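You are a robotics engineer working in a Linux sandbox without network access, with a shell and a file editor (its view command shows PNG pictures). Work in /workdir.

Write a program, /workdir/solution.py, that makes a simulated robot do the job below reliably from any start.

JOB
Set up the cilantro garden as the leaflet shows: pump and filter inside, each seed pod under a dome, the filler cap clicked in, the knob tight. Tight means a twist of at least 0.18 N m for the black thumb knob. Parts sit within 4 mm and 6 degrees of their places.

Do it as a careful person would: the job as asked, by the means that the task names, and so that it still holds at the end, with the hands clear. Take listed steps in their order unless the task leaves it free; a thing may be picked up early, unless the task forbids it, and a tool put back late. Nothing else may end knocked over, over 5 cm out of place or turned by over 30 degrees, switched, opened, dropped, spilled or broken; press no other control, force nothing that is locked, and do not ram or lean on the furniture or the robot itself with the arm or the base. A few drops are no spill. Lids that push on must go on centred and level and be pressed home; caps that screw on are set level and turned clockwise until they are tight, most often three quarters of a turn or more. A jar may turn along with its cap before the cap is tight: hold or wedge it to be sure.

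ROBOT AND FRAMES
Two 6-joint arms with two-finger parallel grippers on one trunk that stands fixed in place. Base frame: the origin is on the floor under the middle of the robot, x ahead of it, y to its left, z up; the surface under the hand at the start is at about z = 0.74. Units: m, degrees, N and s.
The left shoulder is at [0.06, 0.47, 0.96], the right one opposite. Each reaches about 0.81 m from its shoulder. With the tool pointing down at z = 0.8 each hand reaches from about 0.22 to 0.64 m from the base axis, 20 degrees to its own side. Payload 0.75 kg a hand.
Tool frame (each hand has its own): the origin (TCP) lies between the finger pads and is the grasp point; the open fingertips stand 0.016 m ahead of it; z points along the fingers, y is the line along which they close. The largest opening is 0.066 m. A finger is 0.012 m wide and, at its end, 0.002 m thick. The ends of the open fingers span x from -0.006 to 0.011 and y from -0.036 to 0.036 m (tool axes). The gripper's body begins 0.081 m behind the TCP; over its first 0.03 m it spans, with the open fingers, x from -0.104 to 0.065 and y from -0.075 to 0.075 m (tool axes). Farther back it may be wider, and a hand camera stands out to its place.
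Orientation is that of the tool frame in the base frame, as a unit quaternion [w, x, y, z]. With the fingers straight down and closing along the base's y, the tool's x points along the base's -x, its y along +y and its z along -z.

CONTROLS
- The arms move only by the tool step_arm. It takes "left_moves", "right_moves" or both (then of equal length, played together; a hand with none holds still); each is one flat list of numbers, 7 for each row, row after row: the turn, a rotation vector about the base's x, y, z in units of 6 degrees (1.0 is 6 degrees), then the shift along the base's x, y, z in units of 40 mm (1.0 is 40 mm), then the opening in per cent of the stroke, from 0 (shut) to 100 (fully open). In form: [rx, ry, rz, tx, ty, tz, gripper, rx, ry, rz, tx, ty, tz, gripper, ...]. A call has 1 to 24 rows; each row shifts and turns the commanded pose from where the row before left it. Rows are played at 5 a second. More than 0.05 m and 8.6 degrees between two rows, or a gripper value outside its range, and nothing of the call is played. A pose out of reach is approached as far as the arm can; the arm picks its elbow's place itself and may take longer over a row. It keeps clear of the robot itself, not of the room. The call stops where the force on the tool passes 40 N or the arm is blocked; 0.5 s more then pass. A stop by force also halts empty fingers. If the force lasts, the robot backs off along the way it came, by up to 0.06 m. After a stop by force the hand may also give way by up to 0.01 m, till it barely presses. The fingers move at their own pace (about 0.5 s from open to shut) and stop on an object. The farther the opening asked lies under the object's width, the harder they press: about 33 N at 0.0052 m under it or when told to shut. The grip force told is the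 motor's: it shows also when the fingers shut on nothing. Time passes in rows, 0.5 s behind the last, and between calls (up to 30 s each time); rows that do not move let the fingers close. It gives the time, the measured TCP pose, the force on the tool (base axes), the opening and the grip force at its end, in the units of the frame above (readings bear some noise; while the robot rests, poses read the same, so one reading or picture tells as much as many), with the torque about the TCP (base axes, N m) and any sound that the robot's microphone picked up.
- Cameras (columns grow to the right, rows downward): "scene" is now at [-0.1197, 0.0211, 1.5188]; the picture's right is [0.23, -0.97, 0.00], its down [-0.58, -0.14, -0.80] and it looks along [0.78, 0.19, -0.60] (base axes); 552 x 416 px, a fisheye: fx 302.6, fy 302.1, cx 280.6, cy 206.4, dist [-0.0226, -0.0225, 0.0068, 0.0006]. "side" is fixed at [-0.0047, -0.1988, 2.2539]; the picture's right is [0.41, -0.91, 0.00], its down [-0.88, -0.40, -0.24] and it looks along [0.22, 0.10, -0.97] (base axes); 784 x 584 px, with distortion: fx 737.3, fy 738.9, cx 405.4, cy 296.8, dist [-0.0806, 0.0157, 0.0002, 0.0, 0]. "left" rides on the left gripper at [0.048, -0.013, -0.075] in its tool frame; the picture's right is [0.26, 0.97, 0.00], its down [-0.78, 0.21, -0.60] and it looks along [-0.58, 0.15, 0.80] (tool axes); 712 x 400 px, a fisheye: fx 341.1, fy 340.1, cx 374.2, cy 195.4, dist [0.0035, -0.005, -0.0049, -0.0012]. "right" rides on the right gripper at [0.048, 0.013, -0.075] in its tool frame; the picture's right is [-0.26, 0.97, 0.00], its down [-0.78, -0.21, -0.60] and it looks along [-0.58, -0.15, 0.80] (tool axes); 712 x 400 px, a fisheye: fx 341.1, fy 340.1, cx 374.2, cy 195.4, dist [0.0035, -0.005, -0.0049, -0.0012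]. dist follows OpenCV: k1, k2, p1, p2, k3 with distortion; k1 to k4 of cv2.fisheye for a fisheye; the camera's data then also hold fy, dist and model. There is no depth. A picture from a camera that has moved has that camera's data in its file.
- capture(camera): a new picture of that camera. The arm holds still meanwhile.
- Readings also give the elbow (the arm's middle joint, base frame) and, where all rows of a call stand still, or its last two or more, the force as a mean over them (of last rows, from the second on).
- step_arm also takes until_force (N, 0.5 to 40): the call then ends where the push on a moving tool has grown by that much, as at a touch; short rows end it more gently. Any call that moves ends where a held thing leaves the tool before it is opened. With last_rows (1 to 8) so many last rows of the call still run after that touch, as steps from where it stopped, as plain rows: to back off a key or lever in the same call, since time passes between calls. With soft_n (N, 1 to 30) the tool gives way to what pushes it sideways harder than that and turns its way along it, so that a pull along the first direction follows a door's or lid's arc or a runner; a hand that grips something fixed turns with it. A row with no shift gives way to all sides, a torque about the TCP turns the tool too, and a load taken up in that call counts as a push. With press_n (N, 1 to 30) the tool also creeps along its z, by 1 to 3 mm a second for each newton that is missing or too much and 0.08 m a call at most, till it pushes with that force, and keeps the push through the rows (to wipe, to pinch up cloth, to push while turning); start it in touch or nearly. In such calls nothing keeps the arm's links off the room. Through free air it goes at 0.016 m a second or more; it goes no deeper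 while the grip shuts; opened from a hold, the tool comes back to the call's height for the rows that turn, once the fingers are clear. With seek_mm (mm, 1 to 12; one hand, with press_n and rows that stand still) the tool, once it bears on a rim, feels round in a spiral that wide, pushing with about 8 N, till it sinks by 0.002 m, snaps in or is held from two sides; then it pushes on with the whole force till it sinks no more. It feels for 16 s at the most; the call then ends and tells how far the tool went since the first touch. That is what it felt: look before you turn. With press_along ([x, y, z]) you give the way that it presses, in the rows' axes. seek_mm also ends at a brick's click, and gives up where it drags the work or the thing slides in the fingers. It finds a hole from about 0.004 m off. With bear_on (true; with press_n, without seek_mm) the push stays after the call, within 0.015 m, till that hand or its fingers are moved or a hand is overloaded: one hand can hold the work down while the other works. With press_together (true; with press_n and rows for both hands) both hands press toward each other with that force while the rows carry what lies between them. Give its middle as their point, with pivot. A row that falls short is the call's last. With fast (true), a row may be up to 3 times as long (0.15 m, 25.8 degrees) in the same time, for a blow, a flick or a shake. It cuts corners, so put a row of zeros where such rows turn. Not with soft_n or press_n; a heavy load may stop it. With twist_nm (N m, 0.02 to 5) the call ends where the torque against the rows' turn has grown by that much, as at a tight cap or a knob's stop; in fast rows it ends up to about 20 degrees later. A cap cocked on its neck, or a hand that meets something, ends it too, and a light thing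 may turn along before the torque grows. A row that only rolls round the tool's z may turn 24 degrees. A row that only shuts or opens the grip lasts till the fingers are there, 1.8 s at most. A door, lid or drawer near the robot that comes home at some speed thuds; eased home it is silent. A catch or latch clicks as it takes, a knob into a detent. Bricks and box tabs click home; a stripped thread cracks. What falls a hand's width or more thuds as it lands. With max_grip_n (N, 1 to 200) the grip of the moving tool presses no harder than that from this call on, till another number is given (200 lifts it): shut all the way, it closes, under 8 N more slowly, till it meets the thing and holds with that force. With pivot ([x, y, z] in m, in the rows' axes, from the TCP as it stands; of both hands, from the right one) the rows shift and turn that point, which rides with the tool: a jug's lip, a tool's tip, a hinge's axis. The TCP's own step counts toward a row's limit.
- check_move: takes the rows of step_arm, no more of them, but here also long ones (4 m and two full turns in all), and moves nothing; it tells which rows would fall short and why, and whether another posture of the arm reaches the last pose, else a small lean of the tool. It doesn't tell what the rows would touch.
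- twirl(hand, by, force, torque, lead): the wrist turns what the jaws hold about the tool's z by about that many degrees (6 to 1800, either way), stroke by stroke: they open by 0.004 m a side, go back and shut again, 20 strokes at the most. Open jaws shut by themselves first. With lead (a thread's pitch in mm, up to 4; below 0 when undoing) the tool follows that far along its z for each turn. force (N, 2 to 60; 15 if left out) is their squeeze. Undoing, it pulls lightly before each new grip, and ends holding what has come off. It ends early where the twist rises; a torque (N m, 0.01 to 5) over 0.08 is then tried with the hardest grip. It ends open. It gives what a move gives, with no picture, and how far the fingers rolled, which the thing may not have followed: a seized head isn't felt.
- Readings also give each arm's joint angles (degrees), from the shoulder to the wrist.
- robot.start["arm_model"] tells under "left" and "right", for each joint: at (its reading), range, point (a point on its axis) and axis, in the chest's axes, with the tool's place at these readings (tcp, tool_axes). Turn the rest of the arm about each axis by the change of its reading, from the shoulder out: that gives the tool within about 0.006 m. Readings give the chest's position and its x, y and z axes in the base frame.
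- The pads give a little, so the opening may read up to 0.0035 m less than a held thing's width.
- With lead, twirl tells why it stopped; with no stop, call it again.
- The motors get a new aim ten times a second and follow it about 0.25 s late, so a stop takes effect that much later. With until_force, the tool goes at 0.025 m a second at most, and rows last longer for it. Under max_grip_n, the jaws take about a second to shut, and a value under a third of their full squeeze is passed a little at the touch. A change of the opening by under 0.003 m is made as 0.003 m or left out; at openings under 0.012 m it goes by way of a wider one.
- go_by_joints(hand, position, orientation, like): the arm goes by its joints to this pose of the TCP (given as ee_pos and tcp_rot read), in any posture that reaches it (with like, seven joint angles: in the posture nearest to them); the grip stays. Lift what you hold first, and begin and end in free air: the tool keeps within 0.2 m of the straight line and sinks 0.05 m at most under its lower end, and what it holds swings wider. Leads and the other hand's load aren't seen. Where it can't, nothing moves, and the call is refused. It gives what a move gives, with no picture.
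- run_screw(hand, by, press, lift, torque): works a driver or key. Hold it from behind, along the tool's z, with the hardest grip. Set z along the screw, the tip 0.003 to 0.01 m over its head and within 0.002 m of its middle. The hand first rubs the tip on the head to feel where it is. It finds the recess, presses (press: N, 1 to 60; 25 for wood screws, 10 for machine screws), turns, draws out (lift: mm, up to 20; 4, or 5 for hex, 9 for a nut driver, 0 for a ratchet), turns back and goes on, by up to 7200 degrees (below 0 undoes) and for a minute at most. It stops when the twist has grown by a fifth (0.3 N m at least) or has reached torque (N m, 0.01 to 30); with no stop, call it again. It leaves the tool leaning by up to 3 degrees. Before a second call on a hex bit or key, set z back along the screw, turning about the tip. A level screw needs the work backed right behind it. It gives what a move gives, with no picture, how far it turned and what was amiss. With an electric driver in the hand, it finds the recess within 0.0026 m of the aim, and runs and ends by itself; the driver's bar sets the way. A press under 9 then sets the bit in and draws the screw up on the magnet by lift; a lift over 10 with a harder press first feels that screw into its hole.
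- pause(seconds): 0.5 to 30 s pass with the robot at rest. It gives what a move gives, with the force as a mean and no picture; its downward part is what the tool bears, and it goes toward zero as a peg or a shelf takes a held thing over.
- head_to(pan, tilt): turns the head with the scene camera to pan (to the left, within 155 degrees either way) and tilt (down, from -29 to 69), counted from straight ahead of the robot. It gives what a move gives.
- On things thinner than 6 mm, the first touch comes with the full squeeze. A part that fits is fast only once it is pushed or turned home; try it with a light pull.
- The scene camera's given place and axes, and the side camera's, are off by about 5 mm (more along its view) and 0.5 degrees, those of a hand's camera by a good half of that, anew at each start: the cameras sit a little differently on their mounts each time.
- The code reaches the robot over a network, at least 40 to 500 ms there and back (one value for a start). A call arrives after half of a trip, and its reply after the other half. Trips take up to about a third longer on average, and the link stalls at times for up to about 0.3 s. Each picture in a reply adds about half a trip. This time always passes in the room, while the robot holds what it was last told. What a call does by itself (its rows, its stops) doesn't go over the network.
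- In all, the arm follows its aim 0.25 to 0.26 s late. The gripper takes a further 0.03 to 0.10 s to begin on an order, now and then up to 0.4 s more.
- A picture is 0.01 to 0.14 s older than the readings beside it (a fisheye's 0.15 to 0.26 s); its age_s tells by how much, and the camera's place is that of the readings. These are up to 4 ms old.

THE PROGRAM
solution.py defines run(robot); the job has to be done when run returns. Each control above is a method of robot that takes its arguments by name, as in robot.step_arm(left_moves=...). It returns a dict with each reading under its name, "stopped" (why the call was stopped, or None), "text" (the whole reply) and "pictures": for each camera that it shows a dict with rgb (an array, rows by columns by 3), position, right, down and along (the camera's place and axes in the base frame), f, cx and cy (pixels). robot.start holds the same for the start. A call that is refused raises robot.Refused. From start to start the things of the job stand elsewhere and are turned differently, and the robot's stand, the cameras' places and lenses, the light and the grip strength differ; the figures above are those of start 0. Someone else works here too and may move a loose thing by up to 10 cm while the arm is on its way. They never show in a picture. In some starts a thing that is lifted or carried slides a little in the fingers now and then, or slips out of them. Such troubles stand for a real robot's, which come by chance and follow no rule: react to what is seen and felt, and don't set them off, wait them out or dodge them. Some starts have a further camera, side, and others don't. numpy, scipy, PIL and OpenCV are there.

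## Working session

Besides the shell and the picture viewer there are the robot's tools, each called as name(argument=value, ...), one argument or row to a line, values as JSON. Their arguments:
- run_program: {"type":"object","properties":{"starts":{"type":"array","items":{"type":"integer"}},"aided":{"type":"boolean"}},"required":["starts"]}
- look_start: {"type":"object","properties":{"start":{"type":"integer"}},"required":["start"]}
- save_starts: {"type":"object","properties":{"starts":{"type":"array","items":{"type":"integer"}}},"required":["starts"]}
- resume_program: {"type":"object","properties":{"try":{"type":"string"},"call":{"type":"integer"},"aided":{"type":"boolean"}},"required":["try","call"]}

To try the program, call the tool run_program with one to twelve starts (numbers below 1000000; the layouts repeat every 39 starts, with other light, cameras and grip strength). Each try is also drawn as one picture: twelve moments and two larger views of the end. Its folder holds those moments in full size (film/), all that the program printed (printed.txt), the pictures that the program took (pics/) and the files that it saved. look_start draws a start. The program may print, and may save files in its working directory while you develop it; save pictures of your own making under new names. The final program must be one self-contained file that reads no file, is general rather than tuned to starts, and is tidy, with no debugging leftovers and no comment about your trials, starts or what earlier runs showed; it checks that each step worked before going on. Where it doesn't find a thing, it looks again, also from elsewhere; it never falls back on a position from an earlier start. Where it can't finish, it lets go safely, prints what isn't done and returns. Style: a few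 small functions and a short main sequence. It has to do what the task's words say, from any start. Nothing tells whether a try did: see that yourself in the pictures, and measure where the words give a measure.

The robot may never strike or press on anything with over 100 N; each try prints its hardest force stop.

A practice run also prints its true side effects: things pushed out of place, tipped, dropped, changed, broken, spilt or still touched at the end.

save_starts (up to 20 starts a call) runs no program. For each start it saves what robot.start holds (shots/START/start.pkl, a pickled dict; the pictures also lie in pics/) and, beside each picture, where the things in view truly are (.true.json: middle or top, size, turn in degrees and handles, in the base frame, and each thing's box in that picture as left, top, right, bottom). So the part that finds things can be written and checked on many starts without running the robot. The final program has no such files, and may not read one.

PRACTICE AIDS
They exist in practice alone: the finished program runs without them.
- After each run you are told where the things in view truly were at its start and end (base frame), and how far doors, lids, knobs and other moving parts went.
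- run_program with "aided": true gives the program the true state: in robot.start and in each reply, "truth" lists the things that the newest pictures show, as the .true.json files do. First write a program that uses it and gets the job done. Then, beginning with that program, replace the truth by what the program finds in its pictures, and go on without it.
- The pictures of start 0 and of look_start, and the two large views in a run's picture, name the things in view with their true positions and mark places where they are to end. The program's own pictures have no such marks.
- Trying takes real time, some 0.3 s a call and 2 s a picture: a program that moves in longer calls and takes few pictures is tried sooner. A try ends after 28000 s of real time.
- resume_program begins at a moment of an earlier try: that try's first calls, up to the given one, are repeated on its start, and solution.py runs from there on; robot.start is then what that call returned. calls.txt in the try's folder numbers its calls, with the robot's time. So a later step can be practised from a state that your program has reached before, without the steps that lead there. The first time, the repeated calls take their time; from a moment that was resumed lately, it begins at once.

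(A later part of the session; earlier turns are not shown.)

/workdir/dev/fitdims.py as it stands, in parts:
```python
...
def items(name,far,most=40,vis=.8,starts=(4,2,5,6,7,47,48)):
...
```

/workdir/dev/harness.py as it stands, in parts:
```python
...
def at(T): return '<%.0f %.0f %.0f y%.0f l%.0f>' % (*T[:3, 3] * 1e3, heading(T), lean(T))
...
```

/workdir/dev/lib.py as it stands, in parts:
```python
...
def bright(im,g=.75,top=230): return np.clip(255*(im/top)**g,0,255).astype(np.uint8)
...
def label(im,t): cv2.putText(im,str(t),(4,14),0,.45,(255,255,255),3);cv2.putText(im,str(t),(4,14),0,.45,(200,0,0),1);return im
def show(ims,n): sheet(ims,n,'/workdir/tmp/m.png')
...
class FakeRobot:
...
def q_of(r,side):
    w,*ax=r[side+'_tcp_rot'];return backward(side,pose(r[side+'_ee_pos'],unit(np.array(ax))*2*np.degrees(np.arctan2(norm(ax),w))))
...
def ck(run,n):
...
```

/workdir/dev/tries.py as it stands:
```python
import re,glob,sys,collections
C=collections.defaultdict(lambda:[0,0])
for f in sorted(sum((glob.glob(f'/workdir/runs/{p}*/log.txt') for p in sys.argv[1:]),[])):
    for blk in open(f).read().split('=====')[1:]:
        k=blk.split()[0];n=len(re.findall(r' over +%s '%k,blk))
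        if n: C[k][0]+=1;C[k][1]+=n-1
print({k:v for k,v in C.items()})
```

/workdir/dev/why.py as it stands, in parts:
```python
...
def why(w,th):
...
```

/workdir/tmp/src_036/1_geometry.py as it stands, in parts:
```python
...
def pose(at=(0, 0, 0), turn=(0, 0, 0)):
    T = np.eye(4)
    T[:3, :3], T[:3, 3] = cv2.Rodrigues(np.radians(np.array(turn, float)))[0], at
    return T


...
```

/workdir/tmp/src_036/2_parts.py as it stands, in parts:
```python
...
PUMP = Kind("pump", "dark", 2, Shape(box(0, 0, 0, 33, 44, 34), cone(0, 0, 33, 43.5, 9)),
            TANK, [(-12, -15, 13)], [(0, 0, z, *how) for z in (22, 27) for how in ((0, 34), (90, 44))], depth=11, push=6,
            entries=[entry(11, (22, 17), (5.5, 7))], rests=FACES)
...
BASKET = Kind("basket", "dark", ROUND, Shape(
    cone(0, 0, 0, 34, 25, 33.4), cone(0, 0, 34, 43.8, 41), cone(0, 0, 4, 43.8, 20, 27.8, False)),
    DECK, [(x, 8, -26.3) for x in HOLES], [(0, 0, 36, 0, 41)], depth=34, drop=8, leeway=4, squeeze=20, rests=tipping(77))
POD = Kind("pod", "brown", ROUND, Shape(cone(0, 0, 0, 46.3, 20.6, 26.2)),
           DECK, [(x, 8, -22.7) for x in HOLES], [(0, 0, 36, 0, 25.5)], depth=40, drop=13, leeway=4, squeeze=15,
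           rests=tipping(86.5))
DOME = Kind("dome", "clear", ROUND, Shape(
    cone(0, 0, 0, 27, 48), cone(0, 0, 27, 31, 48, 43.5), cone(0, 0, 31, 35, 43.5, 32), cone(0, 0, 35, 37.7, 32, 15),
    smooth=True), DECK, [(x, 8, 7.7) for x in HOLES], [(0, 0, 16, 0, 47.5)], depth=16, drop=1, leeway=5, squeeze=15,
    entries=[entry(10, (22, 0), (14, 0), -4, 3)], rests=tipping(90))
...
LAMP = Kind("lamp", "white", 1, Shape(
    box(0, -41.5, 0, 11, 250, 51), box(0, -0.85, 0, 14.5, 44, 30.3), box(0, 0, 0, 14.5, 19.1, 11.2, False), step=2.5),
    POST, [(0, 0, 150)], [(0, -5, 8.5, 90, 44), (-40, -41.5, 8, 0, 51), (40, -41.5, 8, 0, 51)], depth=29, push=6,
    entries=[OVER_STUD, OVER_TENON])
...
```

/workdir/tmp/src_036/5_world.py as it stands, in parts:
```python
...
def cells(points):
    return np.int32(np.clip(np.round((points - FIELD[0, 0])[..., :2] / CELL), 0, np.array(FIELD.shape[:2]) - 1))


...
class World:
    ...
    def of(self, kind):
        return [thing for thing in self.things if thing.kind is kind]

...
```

run_program(
  starts=[12,13,14,15,16,17,18,19,79,81,89,82],
  aided=true,
)

```text
start 12: the program ran to its end; ended at 822 s after 490 calls; force stops 0; side effects: none; picture: runs/036_start12/film.png
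truly, at the start (base frame, m): garden tank middle [0.559, 0.016, 0.78], turned 179.0 degrees; water pump middle [0.331, 0.21, 0.762], turned 116.0 degrees; blue filter middle [0.275, 0.287, 0.759], turned -70.0 degrees; green deck middle [0.284, -0.028, 0.755], turned -86.0 degrees; net basket middle [0.449, -0.507, 0.762], turned -162.0 degrees; cilantro seed pod middle [0.616, -0.248, 0.764], turned 175.0 degrees; clear dome middle [0.492, -0.231, 0.759], turned -141.0 degrees; net basket middle [0.344, -0.226, 0.762], turned 2.0 degrees; cilantro seed pod middle [0.602, -0.101, 0.764], turned -38.0 degrees; clear dome middle [0.418, -0.112, 0.759], turned -157.0 degrees; net basket middle [0.59, -0.492, 0.762], turned -129.0 degrees; cilantro seed pod middle [0.502, -0.132, 0.764], turned -59.0 degrees; clear dome middle [0.543, -0.351, 0.759], turned -172.0 degrees; net basket middle [0.305, -0.383, 0.762], turned 116.0 degrees; cilantro seed pod middle [0.559, -0.285, 0.764], turned 65.0 degrees; clear dome middle [0.428, -0.379, 0.759], turned 116.0 degrees
truly, at the end (base frame, m): garden tank middle [0.318, 0.028, 0.78], turned -94.0 degrees; water pump middle [0.304, 0.041, 0.774], turned 86.0 degrees; blue filter middle [0.301, 0.005, 0.771], turned -94.0 degrees; green deck middle [0.317, 0.027, 0.821], turned -94.0 degrees; net basket middle [0.32, -0.034, 0.802], turned -105.0 degrees; cilantro seed pod middle [0.671, -0.144, 0.751], turned -178.0 degrees; clear dome middle [0.492, -0.231, 0.759], turned -141.0 degrees; net basket middle [0.316, -0.09, 0.802], turned 14.0 degrees; cilantro seed pod middle [0.32, -0.034, 0.808], turned -33.0 degrees; clear dome middle [0.418, -0.112, 0.759], turned -157.0 degrees; net basket middle [0.33, 0.085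, 0.802], turned -45.0 degrees; cilantro seed pod middle [0.335, 0.141, 0.808], turned -47.0 degrees; clear dome middle [0.543, -0.351, 0.759], turned -172.0 degrees; net basket middle [0.335, 0.142, 0.802], turned 23.0 degrees; cilantro seed pod middle [0.316, -0.09, 0.808], turned 111.0 degrees; clear dome middle [0.428, -0.379, 0.759], turned 116.0 degrees

start 13: the program ran to its end; ended at 672 s after 354 calls; force stops 0; side effects: none; picture: runs/036_start13/film.png
truly, at the start (base frame, m): garden tank middle [0.605, 0.091, 0.78], turned 17.0 degrees; water pump middle [0.395, 0.322, 0.762], turned 109.0 degrees; blue filter middle [0.288, 0.324, 0.759], turned 70.0 degrees; green deck middle [0.357, 0.08, 0.755], turned -90.0 degrees; net basket middle [0.634, -0.203, 0.762], turned 141.0 degrees; cilantro seed pod middle [0.548, -0.232, 0.764], turned 18.0 degrees; clear dome middle [0.488, -0.339, 0.759], turned -63.0 degrees; net basket middle [0.445, -0.172, 0.762], turned 13.0 degrees; cilantro seed pod middle [0.332, -0.114, 0.764], turned -2.0 degrees; clear dome middle [0.543, -0.148, 0.759], turned 101.0 degrees; net basket middle [0.672, -0.054, 0.762], turned -157.0 degrees; cilantro seed pod middle [0.49, -0.428, 0.764], turned -149.0 degrees; clear dome middle [0.382, -0.295, 0.759], turned 118.0 degrees; net basket middle [0.615, -0.318, 0.762], turned -32.0 degrees; cilantro seed pod middle [0.552, -0.313, 0.764], turned 80.0 degrees; clear dome middle [0.323, -0.19, 0.759], turned 142.0 degrees
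truly, at the end (base frame, m): garden tank middle [0.309, 0.031, 0.78], turned 92.0 degrees; water pump middle [0.324, 0.019, 0.774], turned 92.0 degrees; blue filter middle [0.323, 0.056, 0.771], turned 92.0 degrees; green deck middle [0.309, 0.031, 0.822], turned 92.0 degrees; net basket middle [0.298, 0.09, 0.803], turned -170.0 degrees; cilantro seed pod middle [0.548, -0.232, 0.764], turned 18.0 degrees; clear dome middle [0.488, -0.339, 0.759], turned -63.0 degrees; net basket middle [0.296, 0.146, 0.803], turned 17.0 degrees; cilantro seed pod middle [0.396, -0.392, 0.764], turned -47.0 degrees; clear dome middle [0.543, -0.148, 0.759], turned 101.0 degrees; net basket middle [0.672, -0.054, 0.762], turned -157.0 degrees; cilantro seed pod middle [0.49, -0.428, 0.764], turned -149.0 degrees; clear dome middle [0.382, -0.295, 0.759], turned 118.0 degrees; net basket middle [0.305, -0.085, 0.803], turned 1.0 degrees; cilantro seed pod middle [0.552, -0.313, 0.764], turned 80.0 degrees; clear dome middle [0.323, -0.19, 0.759], turned 142.0 degrees

start 14: the program ran to its end; ended at 686 s after 373 calls; force stops 0; side effects: none; picture: runs/036_start14/film.png
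truly, at the start (base frame, m): garden tank middle [0.541, -0.029, 0.78], turned -89.0 degrees; water pump middle [0.294, 0.139, 0.762], turned -164.0 degrees; blue filter middle [0.407, 0.368, 0.759], turned -137.0 degrees; green deck middle [0.346, -0.075, 0.755], turned -92.0 degrees; net basket middle [0.458, -0.33, 0.762], turned -49.0 degrees; cilantro seed pod middle [0.401, -0.501, 0.764], turned -122.0 degrees; clear dome middle [0.537, -0.614, 0.759], turned 155.0 degrees; net basket middle [0.683, -0.068, 0.762], turned -24.0 degrees; cilantro seed pod middle [0.613, -0.359, 0.764], turned 32.0 degrees; clear dome middle [0.339, -0.275, 0.759], turned -15.0 degrees; net basket middle [0.496, -0.242, 0.762], turned -74.0 degrees; cilantro seed pod middle [0.571, -0.253, 0.764], turned 32.0 degrees; clear dome middle [0.379, -0.406, 0.759], turned 119.0 degrees; net basket middle [0.565, -0.452, 0.762], turned 11.0 degrees; cilantro seed pod middle [0.47, -0.456, 0.764], turned 157.0 degrees; clear dome middle [0.321, -0.498, 0.759], turned 99.0 degrees
truly, at the end (base frame, m): garden tank middle [0.317, 0.029, 0.78], turned -91.0 degrees; water pump middle [0.302, 0.042, 0.774], turned 88.0 degrees; blue filter middle [0.302, 0.005, 0.771], turned 89.0 degrees; green deck middle [0.317, 0.03, 0.821], turned -91.0 degrees; net basket middle [0.322, -0.086, 0.802], turned -15.0 degrees; cilantro seed pod middle [0.401, -0.501, 0.764], turned -122.0 degrees; clear dome middle [0.537, -0.614, 0.759], turned 155.0 degrees; net basket middle [0.683, -0.068, 0.762], turned -24.0 degrees; cilantro seed pod middle [0.613, -0.359, 0.764], turned 32.0 degrees; clear dome middle [0.339, -0.275, 0.759], turned -15.0 degrees; net basket middle [0.323, -0.032,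 0.802], turned -46.0 degrees; cilantro seed pod middle [0.571, -0.253, 0.764], turned 32.0 degrees; clear dome middle [0.379, -0.406, 0.759], turned 119.0 degrees; net basket middle [0.327, 0.145, 0.802], turned 115.0 degrees; cilantro seed pod middle [0.47, -0.456, 0.764], turned 157.0 degrees; clear dome middle [0.321, -0.498, 0.759], turned 99.0 degrees

start 15: the program ran to its end; ended at 1455 s after 706 calls; force stops 0; side effects: herb deck is still touched; picture: runs/036_start15/film.png
truly, at the start (base frame, m): garden tank middle [0.477, 0.08, 0.78], turned -90.0 degrees; water pump middle [0.314, 0.369, 0.762], turned -32.0 degrees; blue filter middle [0.39, 0.565, 0.759], turned -172.0 degrees; green deck middle [0.296, 0.065, 0.755], turned -102.0 degrees; net basket middle [0.641, 0.159, 0.762], turned -123.0 degrees; cilantro seed pod middle [0.543, -0.18, 0.764], turned -5.0 degrees; clear dome middle [0.361, -0.166, 0.759], turned 138.0 degrees; net basket middle [0.504, -0.421, 0.762], turned -85.0 degrees; cilantro seed pod middle [0.476, -0.141, 0.764], turned -168.0 degrees; clear dome middle [0.602, -0.056, 0.759], turned 7.0 degrees; net basket middle [0.615, -0.413, 0.762], turned -37.0 degrees; cilantro seed pod middle [0.616, -0.18, 0.764], turned 128.0 degrees; clear dome middle [0.356, -0.315, 0.759], turned -100.0 degrees; net basket middle [0.242, -0.328, 0.762], turned -134.0 degrees; cilantro seed pod middle [0.469, -0.301, 0.764], turned -9.0 degrees; clear dome middle [0.276, -0.14, 0.759], turned 130.0 degrees
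truly, at the end (base frame, m): garden tank middle [0.308, 0.032, 0.78], turned -88.0 degrees; water pump middle [0.292, 0.044, 0.774], turned -88.0 degrees; blue filter middle [0.294, 0.001, 0.773], turned 92.0 degrees; green deck middle [0.112, 0.002, 0.848], turned -90.0 degrees; net basket middle [0.641, 0.159, 0.762], turned -123.0 degrees; cilantro seed pod middle [0.543, -0.18, 0.764], turned -5.0 degrees; clear dome middle [0.361, -0.166, 0.759], turned 138.0 degrees; net basket middle [0.504, -0.421, 0.762], turned -85.0 degrees; cilantro seed pod middle [0.476, -0.141, 0.764], turned -168.0 degrees; clear dome middle [0.602, -0.056, 0.759], turned 7.0 degrees; net basket middle [0.615, -0.413, 0.762], turned -37.0 degrees; cilantro seed pod middle [0.616, -0.18, 0.764], turned 128.0 degrees; clear dome middle [0.356, -0.315, 0.759], turned -100.0 degrees; net basket middle [0.242, -0.328, 0.762], turned -134.0 degrees; cilantro seed pod middle [0.469, -0.301, 0.764], turned -9.0 degrees; clear dome middle [0.432, -0.37, 0.759], turned 85.0 degrees

start 16: the program ran to its end; ended at 1454 s after 786 calls; force stops 0; side effects: none; picture: runs/036_start16/film.png
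truly, at the start (base frame, m): garden tank middle [0.542, -0.132, 0.78], turned -88.0 degrees; water pump middle [0.285, 0.221, 0.762], turned 93.0 degrees; blue filter middle [0.351, 0.122, 0.759], turned 32.0 degrees; green deck middle [0.382, -0.112, 0.755], turned -94.0 degrees; net basket middle [0.663, -0.643, 0.762], turned -96.0 degrees; cilantro seed pod middle [0.578, -0.405, 0.764], turned 174.0 degrees; clear dome middle [0.435, -0.354, 0.759], turned 125.0 degrees; net basket middle [0.647, -0.329, 0.762], turned -174.0 degrees; cilantro seed pod middle [0.658, -0.239, 0.764], turned -147.0 degrees; clear dome middle [0.689, -0.136, 0.759], turned 150.0 degrees; net basket middle [0.33, -0.593, 0.762], turned -23.0 degrees; cilantro seed pod middle [0.507, -0.575, 0.764], turned -27.0 degrees; clear dome middle [0.377, -0.514, 0.759], turned -139.0 degrees; net basket middle [0.474, -0.486, 0.762], turned 36.0 degrees; cilantro seed pod middle [0.557, -0.509, 0.764], turned -101.0 degrees; clear dome middle [0.346, -0.385, 0.759], turned -69.0 degrees
truly, at the end (base frame, m): garden tank middle [0.299, 0.03, 0.78], turned -90.0 degrees; water pump middle [0.284, 0.042, 0.774], turned 90.0 degrees; blue filter middle [0.284, 0.006, 0.771], turned 89.0 degrees; green deck middle [0.298, 0.031, 0.821], turned -90.0 degrees; net basket middle [0.306, 0.09, 0.802], turned 75.0 degrees; cilantro seed pod middle [0.306, 0.148, 0.808], turned -100.0 degrees; clear dome middle [0.307, -0.086, 0.833], turned 171.0 degrees; net basket middle [0.306, -0.03, 0.802], turned -135.0 degrees; cilantro seed pod middle [0.306, 0.09, 0.808], turned -100.0 degrees; clear dome middle [0.306, 0.091, 0.833], turned -150.0 degrees; net basket middle [0.306, 0.148, 0.802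], turned 165.0 degrees; cilantro seed pod middle [0.306, -0.084, 0.808], turned 40.0 degrees; clear dome middle [0.307, 0.148, 0.833], turned -126.0 degrees; net basket middle [0.307, -0.085, 0.802], turned 102.0 degrees; cilantro seed pod middle [0.306, -0.031, 0.808], turned -41.0 degrees; clear dome middle [0.305, -0.031, 0.833], turned -24.0 degrees

start 17: the program ran to its end; ended at 1161 s after 686 calls; force stops 0; side effects: none; picture: runs/036_start17/film.png
truly, at the start (base frame, m): garden tank middle [0.477, 0.08, 0.78], turned -90.0 degrees; water pump middle [0.274, 0.254, 0.762], turned -10.0 degrees; blue filter middle [0.38, 0.595, 0.759], turned -87.0 degrees; green deck middle [0.31, 0.051, 0.755], turned 76.0 degrees; net basket middle [0.578, -0.151, 0.762], turned -75.0 degrees; cilantro seed pod middle [0.586, -0.004, 0.764], turned 151.0 degrees; clear dome middle [0.403, -0.337, 0.759], turned 5.0 degrees; net basket middle [0.49, -0.446, 0.762], turned 90.0 degrees; cilantro seed pod middle [0.559, -0.225, 0.764], turned 37.0 degrees; clear dome middle [0.656, 0.029, 0.759], turned 169.0 degrees; net basket middle [0.501, -0.363, 0.762], turned -120.0 degrees; cilantro seed pod middle [0.388, -0.186, 0.764], turned -88.0 degrees; clear dome middle [0.482, -0.159, 0.759], turned -56.0 degrees; net basket middle [0.305, -0.281, 0.762], turned 178.0 degrees; cilantro seed pod middle [0.487, -0.229, 0.764], turned -149.0 degrees; clear dome middle [0.3, -0.164, 0.759], turned -174.0 degrees
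truly, at the end (base frame, m): garden tank middle [0.316, 0.028, 0.78], turned -90.0 degrees; water pump middle [0.301, 0.044, 0.779], turned -90.0 degrees; blue filter middle [0.301, 0.004, 0.771], turned 90.0 degrees; green deck middle [0.316, 0.028, 0.821], turned -90.0 degrees; net basket middle [0.324, 0.087, 0.802], turned -46.0 degrees; cilantro seed pod middle [0.325, 0.086, 0.808], turned 149.0 degrees; clear dome middle [0.325, -0.088, 0.833], turned 33.0 degrees; net basket middle [0.324, -0.088, 0.802], turned 147.0 degrees; cilantro seed pod middle [0.323, -0.033, 0.808], turned 83.0 degrees; clear dome middle [0.656, 0.029, 0.759], turned 169.0 degrees; net basket middle [0.324, -0.033, 0.802], turned -75.0 degrees; cilantro seed pod middle [0.325, 0.143, 0.808], turned -133.0 degrees; clear dome middle [0.325, 0.144, 0.833], turned -72.0 degrees; net basket middle [0.325, 0.143, 0.802], turned 87.0 degrees; cilantro seed pod middle [0.325, -0.087, 0.808], turned -119.0 degrees; clear dome middle [0.323, -0.034, 0.833], turned -154.0 degrees

start 18: the program ran to its end; ended at 1194 s after 691 calls; force stops 0; side effects: none; picture: runs/036_start18/film.png
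truly, at the start (base frame, m): garden tank middle [0.42, 0.036, 0.78], turned -89.0 degrees; water pump middle [0.546, 0.179, 0.762], turned 174.0 degrees; blue filter middle [0.585, 0.309, 0.759], turned -36.0 degrees; green deck middle [0.237, -0.019, 0.755], turned -97.0 degrees; net basket middle [0.574, 0.097, 0.762], turned -102.0 degrees; cilantro seed pod middle [0.223, -0.378, 0.764], turned -18.0 degrees; clear dome middle [0.366, -0.183, 0.759], turned -25.0 degrees; net basket middle [0.234, -0.211, 0.762], turned 9.0 degrees; cilantro seed pod middle [0.542, 0.019, 0.764], turned -178.0 degrees; clear dome middle [0.561, -0.166, 0.759], turned -139.0 degrees; net basket middle [0.469, -0.29, 0.762], turned 103.0 degrees; cilantro seed pod middle [0.206, -0.282, 0.764], turned 166.0 degrees; clear dome middle [0.308, -0.387, 0.759], turned 82.0 degrees; net basket middle [0.493, -0.499, 0.762], turned 3.0 degrees; cilantro seed pod middle [0.453, -0.229, 0.764], turned -152.0 degrees; clear dome middle [0.311, -0.269, 0.759], turned 127.0 degrees
truly, at the end (base frame, m): garden tank middle [0.316, 0.026, 0.78], turned -84.0 degrees; water pump middle [0.299, 0.037, 0.774], turned 96.0 degrees; blue filter middle [0.304, 0.001, 0.771], turned -84.0 degrees; green deck middle [0.315, 0.027, 0.821], turned -84.0 degrees; net basket middle [0.311, 0.143, 0.802], turned -85.0 degrees; cilantro seed pod middle [0.311, 0.142, 0.808], turned -149.0 degrees; clear dome middle [0.335, -0.089, 0.833], turned -17.0 degrees; net basket middle [0.317, 0.088, 0.802], turned -99.0 degrees; cilantro seed pod middle [0.316, 0.088, 0.808], turned 150.0 degrees; clear dome middle [0.317, 0.089, 0.833], turned -102.0 degrees; net basket middle [0.329, -0.033, 0.802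], turned 141.0 degrees; cilantro seed pod middle [0.329, -0.034, 0.808], turned 172.0 degrees; clear dome middle [0.329, -0.034, 0.833], turned -177.0 degrees; net basket middle [0.335, -0.088, 0.802], turned 72.0 degrees; cilantro seed pod middle [0.335, -0.089, 0.808], turned -123.0 degrees; clear dome middle [0.311, 0.143, 0.833], turned 83.0 degrees

start 19: the program ran to its end; ended at 370 s after 204 calls; force stops 0; side effects: herb deck is still touched; picture: runs/036_start19/film.png
truly, at the start (base frame, m): garden tank middle [0.455, -0.087, 0.78], turned -85.0 degrees; water pump middle [0.659, -0.065, 0.762], turned -143.0 degrees; blue filter middle [0.522, 0.136, 0.759], turned 5.0 degrees; green deck middle [0.292, -0.104, 0.755], turned -90.0 degrees; net basket middle [0.268, -0.542, 0.762], turned 9.0 degrees; cilantro seed pod middle [0.512, -0.413, 0.764], turned -46.0 degrees; clear dome middle [0.247, -0.325, 0.759], turned -159.0 degrees; net basket middle [0.448, -0.31, 0.762], turned 38.0 degrees; cilantro seed pod middle [0.579, -0.167, 0.764], turned -16.0 degrees; clear dome middle [0.42, -0.565, 0.759], turned -91.0 degrees; net basket middle [0.301, -0.435, 0.762], turned 156.0 degrees; cilantro seed pod middle [0.492, -0.495, 0.764], turned -58.0 degrees; clear dome middle [0.582, -0.494, 0.759], turned -41.0 degrees; net basket middle [0.582, -0.297, 0.762], turned 81.0 degrees; cilantro seed pod middle [0.585, -0.353, 0.764], turned -174.0 degrees; clear dome middle [0.34, -0.325, 0.759], turned 86.0 degrees
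truly, at the end (base frame, m): garden tank middle [0.307, 0.028, 0.78], turned -93.0 degrees; water pump middle [0.659, -0.065, 0.762], turned -143.0 degrees; blue filter middle [0.522, 0.136, 0.759], turned 5.0 degrees; green deck middle [0.117, -0.001, 0.848], turned -90.0 degrees; net basket middle [0.268, -0.542, 0.762], turned 9.0 degrees; cilantro seed pod middle [0.512, -0.413, 0.764], turned -46.0 degrees; clear dome middle [0.247, -0.325, 0.759], turned -159.0 degrees; net basket middle [0.448, -0.31, 0.762], turned 38.0 degrees; cilantro seed pod middle [0.579, -0.167, 0.764], turned -16.0 degrees; clear dome middle [0.42, -0.565, 0.759], turned -91.0 degrees; net basket middle [0.301, -0.435, 0.762], turned 156.0 degrees; cilantro seed pod middle [0.492, -0.495, 0.764], turned -58.0 degrees; clear dome middle [0.582, -0.494, 0.759], turned -41.0 degrees; net basket middle [0.582, -0.297, 0.762], turned 81.0 degrees; cilantro seed pod middle [0.585, -0.353, 0.764], turned -174.0 degrees; clear dome middle [0.34, -0.325, 0.759], turned 86.0 degrees

start 79: the program ran to its end; ended at 884 s after 508 calls; force stops 0; side effects: none; picture: runs/036_start79/film.png
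truly, at the start (base frame, m): garden tank middle [0.572, 0.009, 0.78], turned 8.0 degrees; water pump middle [0.338, 0.187, 0.762], turned -63.0 degrees; blue filter middle [0.327, 0.27, 0.759], turned -154.0 degrees; green deck middle [0.338, -0.02, 0.755], turned -87.0 degrees; net basket middle [0.575, -0.141, 0.762], turned -5.0 degrees; cilantro seed pod middle [0.462, -0.289, 0.764], turned -46.0 degrees; clear dome middle [0.407, -0.23, 0.759], turned -90.0 degrees; net basket middle [0.269, -0.444, 0.762], turned -46.0 degrees; cilantro seed pod middle [0.683, -0.162, 0.764], turned -15.0 degrees; clear dome middle [0.443, -0.151, 0.759], turned 90.0 degrees; net basket middle [0.436, -0.36, 0.762], turned -165.0 degrees; cilantro seed pod middle [0.524, -0.297, 0.764], turned 82.0 degrees; clear dome middle [0.444, -0.458, 0.759], turned -84.0 degrees; net basket middle [0.56, -0.484, 0.762], turned 73.0 degrees; cilantro seed pod middle [0.501, -0.115, 0.764], turned 168.0 degrees; clear dome middle [0.272, -0.239, 0.759], turned -150.0 degrees
truly, at the end (base frame, m): garden tank middle [0.311, 0.024, 0.78], turned 89.0 degrees; water pump middle [0.325, 0.012, 0.774], turned -91.0 degrees; blue filter middle [0.326, 0.047, 0.771], turned 89.0 degrees; green deck middle [0.311, 0.023, 0.821], turned 89.0 degrees; net basket middle [0.302, -0.036, 0.802], turned 25.0 degrees; cilantro seed pod middle [0.302, -0.094, 0.808], turned -28.0 degrees; clear dome middle [0.407, -0.23, 0.759], turned -90.0 degrees; net basket middle [0.304, 0.083, 0.802], turned -139.0 degrees; cilantro seed pod middle [0.683, -0.162, 0.764], turned -15.0 degrees; clear dome middle [0.443, -0.151, 0.759], turned 90.0 degrees; net basket middle [0.306, 0.14, 0.802], turned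 -7.0 degrees; cilantro seed pod middle [0.307, 0.139, 0.808], turned 174.0 degrees; clear dome middle [0.444, -0.458, 0.759], turned -84.0 degrees; net basket middle [0.301, -0.093, 0.802], turned 132.0 degrees; cilantro seed pod middle [0.303, 0.083, 0.808], turned -172.0 degrees; clear dome middle [0.272, -0.239, 0.759], turned -150.0 degrees

start 81: the program ran to its end; ended at 1231 s after 749 calls; force stops 0; side effects: none; picture: runs/036_start81/film.png
truly, at the start (base frame, m): garden tank middle [0.621, -0.083, 0.78], turned -171.0 degrees; water pump middle [0.446, 0.06, 0.762], turned -176.0 degrees; blue filter middle [0.357, 0.156, 0.759], turned -42.0 degrees; green deck middle [0.354, -0.133, 0.755], turned -95.0 degrees; net basket middle [0.533, -0.218, 0.762], turned 45.0 degrees; cilantro seed pod middle [0.47, -0.241, 0.764], turned 148.0 degrees; clear dome middle [0.6, -0.378, 0.759], turned 48.0 degrees; net basket middle [0.331, -0.366, 0.762], turned 161.0 degrees; cilantro seed pod middle [0.251, -0.327, 0.764], turned -14.0 degrees; clear dome middle [0.491, -0.348, 0.759], turned 8.0 degrees; net basket middle [0.591, -0.289, 0.762], turned 159.0 degrees; cilantro seed pod middle [0.5, -0.45, 0.764], turned 62.0 degrees; clear dome middle [0.416, -0.407, 0.759], turned -91.0 degrees; net basket middle [0.5, -0.519, 0.762], turned 45.0 degrees; cilantro seed pod middle [0.578, -0.641, 0.764], turned -131.0 degrees; clear dome middle [0.411, -0.519, 0.759], turned -45.0 degrees
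truly, at the end (base frame, m): garden tank middle [0.318, 0.028, 0.78], turned 92.0 degrees; water pump middle [0.333, 0.017, 0.774], turned 92.0 degrees; blue filter middle [0.332, 0.052, 0.771], turned 91.0 degrees; green deck middle [0.317, 0.028, 0.821], turned 92.0 degrees; net basket middle [0.306, 0.089, 0.802], turned 77.0 degrees; cilantro seed pod middle [0.313, -0.089, 0.808], turned 169.0 degrees; clear dome middle [0.31, -0.032, 0.833], turned 95.0 degrees; net basket middle [0.305, 0.144, 0.802], turned 77.0 degrees; cilantro seed pod middle [0.306, 0.088, 0.808], turned -103.0 degrees; clear dome middle [0.312, -0.088, 0.833], turned 44.0 degrees; net basket middle [0.31, -0.032, 0.802], turned -161.0 degrees; cilantro seed pod middle [0.306, 0.144, 0.808], turned -163.0 degrees; clear dome middle [0.306, 0.088, 0.833], turned 161.0 degrees; net basket middle [0.313, -0.088, 0.802], turned 106.0 degrees; cilantro seed pod middle [0.31, -0.032, 0.808], turned -41.0 degrees; clear dome middle [0.306, 0.144, 0.833], turned 123.0 degrees

start 89: the program ran to its end; ended at 1368 s after 867 calls; force stops 0; side effects: none; picture: runs/036_start89/film.png
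truly, at the start (base frame, m): garden tank middle [0.497, 0.039, 0.78], turned 3.0 degrees; water pump middle [0.269, 0.422, 0.762], turned -92.0 degrees; blue filter middle [0.2, 0.24, 0.759], turned 45.0 degrees; green deck middle [0.234, 0.0, 0.755], turned -86.0 degrees; net basket middle [0.458, -0.147, 0.762], turned 47.0 degrees; cilantro seed pod middle [0.264, -0.457, 0.764], turned 5.0 degrees; clear dome middle [0.533, -0.28, 0.759], turned 79.0 degrees; net basket middle [0.295, -0.237, 0.762], turned 160.0 degrees; cilantro seed pod middle [0.395, -0.215, 0.764], turned 180.0 degrees; clear dome middle [0.408, -0.402, 0.759], turned 79.0 degrees; net basket middle [0.542, -0.492, 0.762], turned -1.0 degrees; cilantro seed pod middle [0.457, -0.475, 0.764], turned 5.0 degrees; clear dome middle [0.359, -0.128, 0.759], turned -163.0 degrees; net basket middle [0.508, -0.425, 0.762], turned -87.0 degrees; cilantro seed pod middle [0.532, -0.357, 0.764], turned -125.0 degrees; clear dome middle [0.22, -0.312, 0.759], turned -93.0 degrees
truly, at the end (base frame, m): garden tank middle [0.303, 0.024, 0.78], turned 87.0 degrees; water pump middle [0.317, 0.011, 0.774], turned 88.0 degrees; blue filter middle [0.319, 0.048, 0.771], turned 87.0 degrees; green deck middle [0.303, 0.025, 0.821], turned 87.0 degrees; net basket middle [0.301, 0.141, 0.802], turned -18.0 degrees; cilantro seed pod middle [0.293, -0.036, 0.808], turned 52.0 degrees; clear dome middle [0.299, 0.083, 0.833], turned 73.0 degrees; net basket middle [0.299, 0.084, 0.802], turned 72.0 degrees; cilantro seed pod middle [0.299, 0.084, 0.808], turned 67.0 degrees; clear dome middle [0.301, 0.14, 0.833], turned 74.0 degrees; net basket middle [0.293, -0.036, 0.802], turned 42.0 degrees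; cilantro seed pod middle [0.289, -0.092, 0.808], turned 64.0 degrees; clear dome middle [0.289, -0.092, 0.833], turned -146.0 degrees; net basket middle [0.289, -0.091, 0.802], turned -27.0 degrees; cilantro seed pod middle [0.5, 0.022, 0.751], turned 159.0 degrees; clear dome middle [0.293, -0.035, 0.833], turned -90.0 degrees

start 82: the program ran to its end; ended at 1289 s after 785 calls; force stops 0; side effects: none; picture: runs/036_start82/film.png
truly, at the start (base frame, m): garden tank middle [0.468, 0.085, 0.78], turned -95.0 degrees; water pump middle [0.357, 0.365, 0.762], turned 67.0 degrees; blue filter middle [0.339, 0.506, 0.759], turned 59.0 degrees; green deck middle [0.307, 0.08, 0.755], turned -90.0 degrees; net basket middle [0.621, 0.056, 0.762], turned 148.0 degrees; cilantro seed pod middle [0.595, -0.183, 0.764], turned -114.0 degrees; clear dome middle [0.259, -0.268, 0.759], turned -160.0 degrees; net basket middle [0.441, -0.228, 0.762], turned 47.0 degrees; cilantro seed pod middle [0.37, -0.109, 0.764], turned -126.0 degrees; clear dome middle [0.464, -0.444, 0.759], turned -49.0 degrees; net basket middle [0.393, -0.304, 0.762], turned 156.0 degrees; cilantro seed pod middle [0.62, -0.381, 0.764], turned 158.0 degrees; clear dome middle [0.595, -0.087, 0.759], turned -42.0 degrees; net basket middle [0.472, -0.152, 0.762], turned -63.0 degrees; cilantro seed pod middle [0.451, -0.353, 0.764], turned 6.0 degrees; clear dome middle [0.284, -0.156, 0.759], turned -20.0 degrees
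truly, at the end (base frame, m): garden tank middle [0.319, 0.04, 0.78], turned -87.0 degrees; water pump middle [0.303, 0.052, 0.774], turned 93.0 degrees; blue filter middle [0.305, 0.016, 0.771], turned 93.0 degrees; green deck middle [0.319, 0.04, 0.821], turned -87.0 degrees; net basket middle [0.323, 0.101, 0.802], turned 78.0 degrees; cilantro seed pod middle [0.322, 0.1, 0.808], turned -98.0 degrees; clear dome middle [0.329, -0.019, 0.833], turned -69.0 degrees; net basket middle [0.334, -0.075, 0.802], turned 63.0 degrees; cilantro seed pod middle [0.322, 0.157, 0.808], turned 110.0 degrees; clear dome middle [0.335, -0.076, 0.833], turned -3.0 degrees; net basket middle [0.33, -0.02, 0.802], turned -170.0 degrees; cilantro seed pod middle [0.329, -0.02, 0.808], turned -156.0 degrees; clear dome middle [0.323, 0.101, 0.833], turned -23.0 degrees; net basket middle [0.321, 0.157, 0.802], turned -64.0 degrees; cilantro seed pod middle [0.334, -0.075, 0.808], turned 41.0 degrees; clear dome middle [0.322, 0.157, 0.833], turned 44.0 degrees
```

```bash
cd /workdir/runs; for s in 12 13 14 15 16 17 18 19 79 81 89 82; do echo "== $s: $(grep -a -E "^Trouble|^Stopped|^Not done|^The |Error" 036_start$s/log.txt | cut -c1-90 | sed 's/Trouble: //' | uniq -c | sed 's/^ *//' | tr '\n' ';') $(grep -a ^END 036_start$s/log.txt)"; done; cd ../dev; . ~/.env; python tries.py 036; cat why.py
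```

```text
== 12: 1 the pod slipped out of the fingers;7 there is no way to move the pod;1 Stopped: there is no way to move the pod;1 Not done: pod, dome, dome, dome, dome, gauge, cap, post, lamp, knob, tightening the knob; END call 490 clock 822 real time 1966 cpu 120
== 13: 7 there is no way to move the basket;1 Stopped: there is no way to move the basket;1 Not done: basket, pod, pod, pod, pod, dome, dome, dome, dome, gauge, cap, post, lamp, knob; END call 354 clock 672 real time 1589 cpu 100
== 14: 1 the tank is not where it was;7 there is no way to move the basket;1 Stopped: there is no way to move the basket;1 Not done: basket, pod, pod, pod, pod, dome, dome, dome, dome, gauge, cap, post, lamp, knob; END call 373 clock 685 real time 1689 cpu 99
== 15: 1 the filter does not sit right;1 the filter is not where it was;5 there is no way to move the filter;1 Stopped: there is no way to move the filter;1 Not done: filter, deck, basket, basket, basket, basket, pod, pod, pod, pod, dome, dome, do; END call 706 clock 1455 real time 4817 cpu 318
== 16: 1 the pump is not where it was;7 there is no way to move the lamp;1 Stopped: there is no way to move the lamp;1 Not done: lamp, knob, tightening the knob; END call 786 clock 1453 real time 3057 cpu 148
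== 17: 1 the filter did not go in;1 the fingers missed the filter;3 there is no way to move the filter;7 there is no way to move the dome;1 Stopped: there is no way to move the dome;1 Not done: dome, gauge, cap, post, lamp, knob, tightening the knob; END call 686 clock 1161 real time 2982 cpu 174
== 18: 1 the lamp is not where it was;1 The garden is set up.; END call 691 clock 1194 real time 2821 cpu 96
== 19: 7 there is no way to move the pump;1 Stopped: there is no way to move the pump;1 Not done: pump, filter, deck, basket, basket, basket, basket, pod, pod, pod, pod, dome, do; END call 204 clock 369 real time 1174 cpu 95
== 79: 2 the tank is not where it was;7 there is no way to move the pod;1 Stopped: there is no way to move the pod;1 Not done: pod, dome, dome, dome, dome, gauge, cap, post, lamp, knob, tightening the knob; END call 508 clock 884 real time 2085 cpu 115
== 81: 1 The garden is set up.; END call 749 clock 1231 real time 3046 cpu 104
== 89: 1 the pod is not seen in its place;1 the dome did not go in;1 the dome is not where it was;1 The garden is set up.; END call 867 clock 1368 real time 3482 cpu 129
== 82: 1 the tank is not where it was;1 the dome did not go in;1 The garden is set up.; END call 785 clock 1289 real time 3225 cpu 113
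{'pump': [11, 0], 'filter': [12, 7], 'deck': [10, 0], 'basket': [38, 0], 'pod': [30, 0], 'dome': [25, 17], 'gauge': [5, 4], 'cap': [5, 0], 'post': [5, 0], 'lamp': [4, 1], 'knob': [4, 1]}
from lib import *
def why(w,th):
    rows=[]
    for arm,(grip,width) in itertools.product(w.arms,th.kind.grips):
        tools=th.pose@th.kind.turns[:,None]@grip@spin(1,180-LEANS)@inv(PAD)
        T=tools.reshape(-1,4,4);q=arm.joints(T);m=np.minimum(q-LOWEST,HIGHEST-q);q2=arm.joints(raised(T,.04));m2=np.minimum(q2-LOWEST,HIGHEST-q2).min(1)
        pts=hand_points(min(OPEN,width+SLACK));c=w.clearance(carried(T,np.vstack([pts,pts[::3]-[0,0,.03]])))
        for i in range(len(T)):
            if lean(T[i])>105: rows.append((min(m[i].min()-3,m2[i]-3,(c[i]-.001)*1000),arm.side,at(T[i]),'w%.0f'%(width*1e3),'joint',m[i].argmin(),'%.0f up %.0f'%(m[i].min(),m2[i]),'clear %.1f'%(c[i]*1e3)))
    for r in sorted(rows,key=lambda r:-r[0])[:4]: print('  ','%.1f'%r[0],*r[1:])
if __name__=='__main__':
  for st,n,k in ((40,460,POD),(42,695,POST),(50,252,FILTER)):
    w=ck(f'031_start{st}',n);th=[t for t in w.of(k) if t.home is None][0];print(st,at(th.pose));why(w,th)
```

```bash
cd /workdir/dev; . ~/.env; for s in 12 13 14 16 17 19 79; do echo -n "$s: "; grep -a -m1 -B4 "no way to move the [^f]" ../runs/036_start$s/log.txt | grep -a -E "step|plan" | cut -c1-90 | tr '\n' ' '; echo; done; cat > t8.py <<'E'
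from why import *
import re
for s,k in ((12,POD),(13,BASKET),(14,BASKET),(16,LAMP),(17,DOME),(19,PUMP),(79,POD)):
    L=open(f'../runs/036_start{s}/log.txt').read();i=L.index('no way to move the '+k.name);n=int(re.findall(r'(\d+) +\d+ step',L[:i])[-1])
    w=ck(f'036_start{s}',n);th=max([t for t in w.of(k) if t.home is None],key=lambda t:t.pose[0,3]);print(s,n,k.name,at(th.pose),'room',w.room[tuple(cells(th.pose[:3,3]))]);why(w,th)
E
python t8.py
```

```text
12:  403   654 step    ===== pod cpu 84  403   654 plan    pod <671 -120 750 y-2 l86> cost 1000.0 None 
13:  268   491 step    ===== basket cpu 64  268   491 plan    basket <675 -52 740 y1 l0> cost 1000.0 None 
14:  320   570 step    ===== basket cpu 69  320   570 plan    basket <682 -74 740 y-0 l0> cost 1000.0 None 
16:  650  1157 step    ===== lamp cpu 106  650  1157 plan    lamp <709 198 740 y-122 l0> cost 1000.0 None 
17:  636  1057 step    ===== dome cpu 141  636  1057 plan    dome <654 30 740 y0 l0> cost 1000.0 None 
19:  119   199 plan    pump <658 -65 740 y37 l0> cost 1000.0 None 
79:  458   779 step    ===== pod cpu 83  458   779 plan    pod <688 -162 740 y-3 l0> cost 1000.0 None 
12 403 pod <671 -120 750 y-2 l86> room 0.0087876
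   -6.7 right <662 -160 760 y95 l135> w26 joint 1 8 up 13 clear -5.7
   -6.7 right <662 -152 760 y-92 l135> w26 joint 1 2 up 7 clear -5.7
   -7.1 right <662 -162 759 y102 l133> w26 joint 4 -2 up 2 clear -6.1
   -7.4 right <661 -158 760 y88 l135> w26 joint 1 3 up 8 clear -6.4
13 268 basket <675 -52 740 y1 l0> room 0.07353799
   -3.2 right <669 -58 784 y-134 l120> w41 joint 1 -0 up 4 clear 6.1
   -4.9 right <669 -55 785 y-149 l130> w41 joint 1 -2 up 3 clear 6.0
   -5.4 right <667 -59 781 y46 l130> w41 joint 1 -2 up 2 clear -3.8
   -5.5 right <666 -57 781 y31 l130> w41 joint 1 -1 up 2 clear -4.5
14 320 basket <682 -74 740 y-0 l0> room 0.15502638
   -1.1 right <676 -77 785 y-150 l130> w41 joint 1 2 up 6 clear 6.0
   -2.0 right <674 -81 781 y45 l130> w41 joint 1 1 up 6 clear 6.0
   -2.1 right <674 -76 784 y-165 l120> w41 joint 1 1 up 6 clear 6.1
   -2.5 right <677 -78 785 y-135 l130> w41 joint 1 0 up 5 clear 6.0
16 650 lamp <709 198 740 y-122 l0> room 0.128
   -1.8 left <701 203 759 y148 l140> w44 joint 1 3 up 8 clear -0.8
   -2.1 left <697 205 755 y-32 l140> w44 joint 1 4 up 6 clear -1.1
   -2.5 left <700 204 758 y148 l130> w44 joint 4 2 up 4 clear -1.5
   -6.0 left <698 204 757 y-32 l150> w44 joint 1 -3 up -2 clear 1.3
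17 636 dome <654 30 740 y0 l0> room 0.11993799
   -5.3 left <648 33 765 y150 l130> w48 joint 1 -2 up 3 clear 5.8
   -5.6 left <649 35 765 y135 l130> w48 joint 1 -3 up 3 clear 5.8
   -5.6 left <648 36 764 y135 l120> w48 joint 4 -3 up -2 clear 0.3
   -7.5 left <647 34 764 y150 l120> w48 joint 4 -4 up -4 clear 0.3
19 48 pump <658 -64 740 y37 l0> room 0.16381398
   -2.9 right <653 -68 776 y-143 l130> w34 joint 4 1 up 4 clear -1.9
   -3.9 right <654 -67 777 y-143 l140> w34 joint 1 -1 up 3 clear 6.0
   -4.5 right <654 -67 772 y-143 l140> w34 joint 1 -2 up 3 clear 6.0
   -4.9 right <653 -68 771 y-143 l130> w34 joint 4 0 up 3 clear -3.9
79 458 pod <688 -162 740 y-3 l0> room 0.032
   -4.4 right <680 -162 784 y177 l120> w26 joint 1 5 up 10 clear -3.4
   -4.4 right <678 -161 783 y177 l110> w26 joint 3 1 up 4 clear -3.4
   -6.0 right <681 -162 785 y177 l130> w26 joint 1 5 up 9 clear -5.0
   -6.0 right <677 -161 781 y-3 l130> w26 joint 1 5 up 10 clear -5.0
```

```bash
cd /workdir/dev; . ~/.env; python - <<'E'
from lib import *
ims=[]
for s in (12,13,14,16,17,19):
    f=sorted(glob.glob(f'../runs/036_start{s}/v0*.jpg'));im=cv2.imread(f[-1])[...,::-1];ims.append(label(cv2.resize(bright(im)[40:260,110:480],None,fx=1.7,fy=1.7,interpolation=cv2.INTER_CUBIC),s))
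show(ims,2)
E
```

```text
(no output)
```

View /workdir/tmp/m.png

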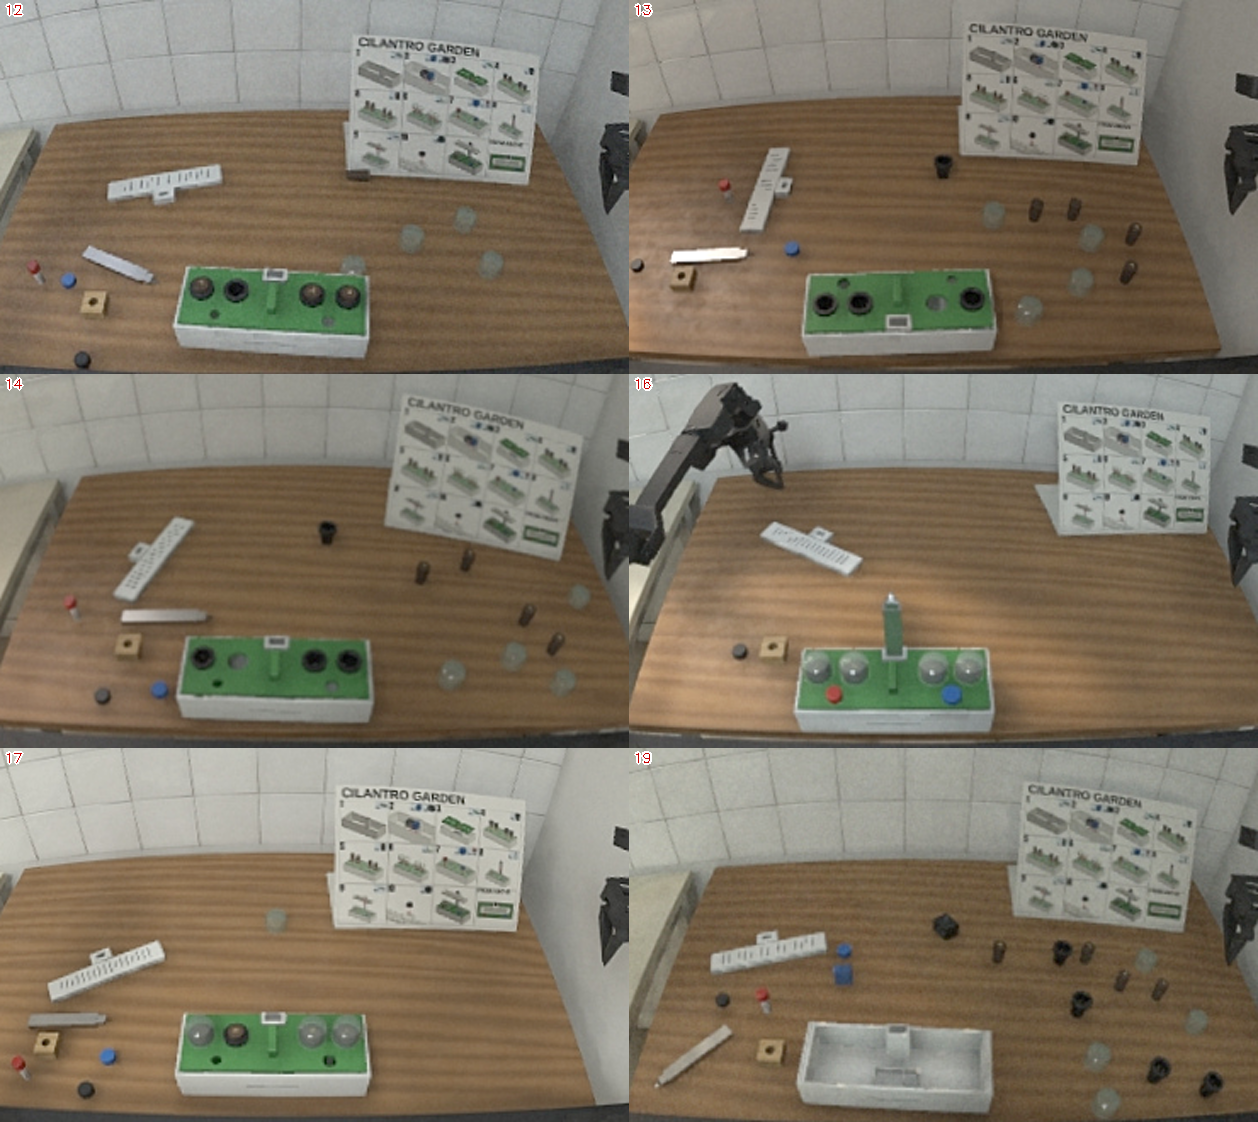

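```bash
cd /workdir/dev; . ~/.env; python - <<'E'
from lib import *
m=FakeRobot.start['arm_model']['left']
for j in m['joints']: print(j)
print({k:v for k,v in m.items() if k!='joints'})
print(q_of(FakeRobot.start,'left'),FakeRobot.start['left_joint angles'])
E
grep -n "HIGHEST =\|LOWEST =" ../tmp/src_031/4*; grep -a -h "out of reach" ../runs/03[16]*/log.txt | cut -c1-230 | head -20
```

```text
5:LOWEST = np.array([-130, -95, 14, -110, 12, -168])
6:HIGHEST = np.array([130, 66, 165, 110, 120, 168])
   call 655 step_arm ['left hand out of reach, approached as far as the arm can: row 8 (row 8: the arm is stretched; short by 0.005 m and 0.0 degrees)'] {}
   call 689 step_arm ["left hand out of reach, approached as far as the arm can: row 5 (row 5: the arm would meet the robot's body; short by 0.004 m and 1.0 degrees)"] {}
   call 610 step_arm ['left hand out of reach, approached as far as the arm can: row 1 (row 1: the arm is stretched; short by 0.01 m and 1.0 degrees)'] {}
   call 735 step_arm ['left hand out of reach, approached as far as the arm can: row 6 (row 6: the arm is stretched; short by 0.006 m and 0.0 degrees)'] {}
   call 609 step_arm ['left hand out of reach, approached as far as the arm can: row 1 (row 1: the arm is stretched; short by 0.004 m and 1.0 degrees)'] {}
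   call 610 step_arm ['left hand out of reach, approached as far as the arm can: row 1 (row 1: the arm is stretched; short by 0.004 m and 1.0 degrees)'] {}
   call 353 step_arm ['right hand out of reach, approached as far as the arm can: row 9 (row 9: joint 2 at its end (1 is at the shoulder); short by 0.008 m and 3.0 degrees)'] {}
   call 660 step_arm ['left hand out of reach, approached as far as the arm can: row 18 (row 18: the arm is stretched; short by 0.003 m and 3.0 degrees)'] {}
   call 670 step_arm ['left hand out of reach, approached as far as the arm can: row 21 (row 21: the arm is stretched; short by 0.006 m and 7.0 degrees)'] {}
   call 682 step_arm ['left hand out of reach, approached as far as the arm can: row 20 (row 20: the arm is stretched; short by 0.005 m and 7.0 degrees)'] {}
   call 683 step_arm ['left hand out of reach, approached as far as the arm can: row 4 (row 4: the arm is stretched; short by 0.003 m and 3.0 degrees)'] {}
   call 692 step_arm ['left hand out of reach, approached as far as the arm can: row 21 (row 21: the arm is stretched; short by 0.006 m and 7.0 degrees)'] {}
   call 704 step_arm ['left hand out of reach, approached as far as the arm can: row 19 (row 19: the arm is stretched; short by 0.003 m and 3.0 degrees)'] {}
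   call 714 step_arm ['left hand out of reach, approached as far as the arm can: row 21 (row 21: the arm is stretched; short by 0.003 m and 3.0 degrees)'] {}
   call 715 step_arm ['left hand out of reach, approached as far as the arm can: row 4 (row 4: the arm is stretched; short by 0.005 m and 7.0 degrees)'] {}
   call 726 step_arm ['left hand out of reach, approached as far as the arm can: row 20 (row 20: the arm is stretched; short by 0.004 m and 6.0 degrees)'] {}
   call 730 step_arm ['left hand out of reach, approached as far as the arm can: row 1 (row 1: the arm is stretched; short by 0.013 m and 8.0 degrees)'] {}
   call 737 step_arm ['left hand out of reach, approached as far as the arm can: row 21 (row 21: the arm is stretched; short by 0.005 m and 7.0 degrees)'] {}
   call 741 step_arm ['left hand out of reach, approached as far as the arm can: row 1 (row 1: the arm is stretched; short by 0.021 m and 3.0 degrees)'] {}
   call 749 step_arm ['left hand out of reach, approached as far as the arm can: row 20 (row 20: the arm is stretched; short by 0.005 m and 7.0 degrees)'] {}Traceback (most recent call last):
  File "<stdin>", line 3, in <module>
KeyError: 'joints'
```

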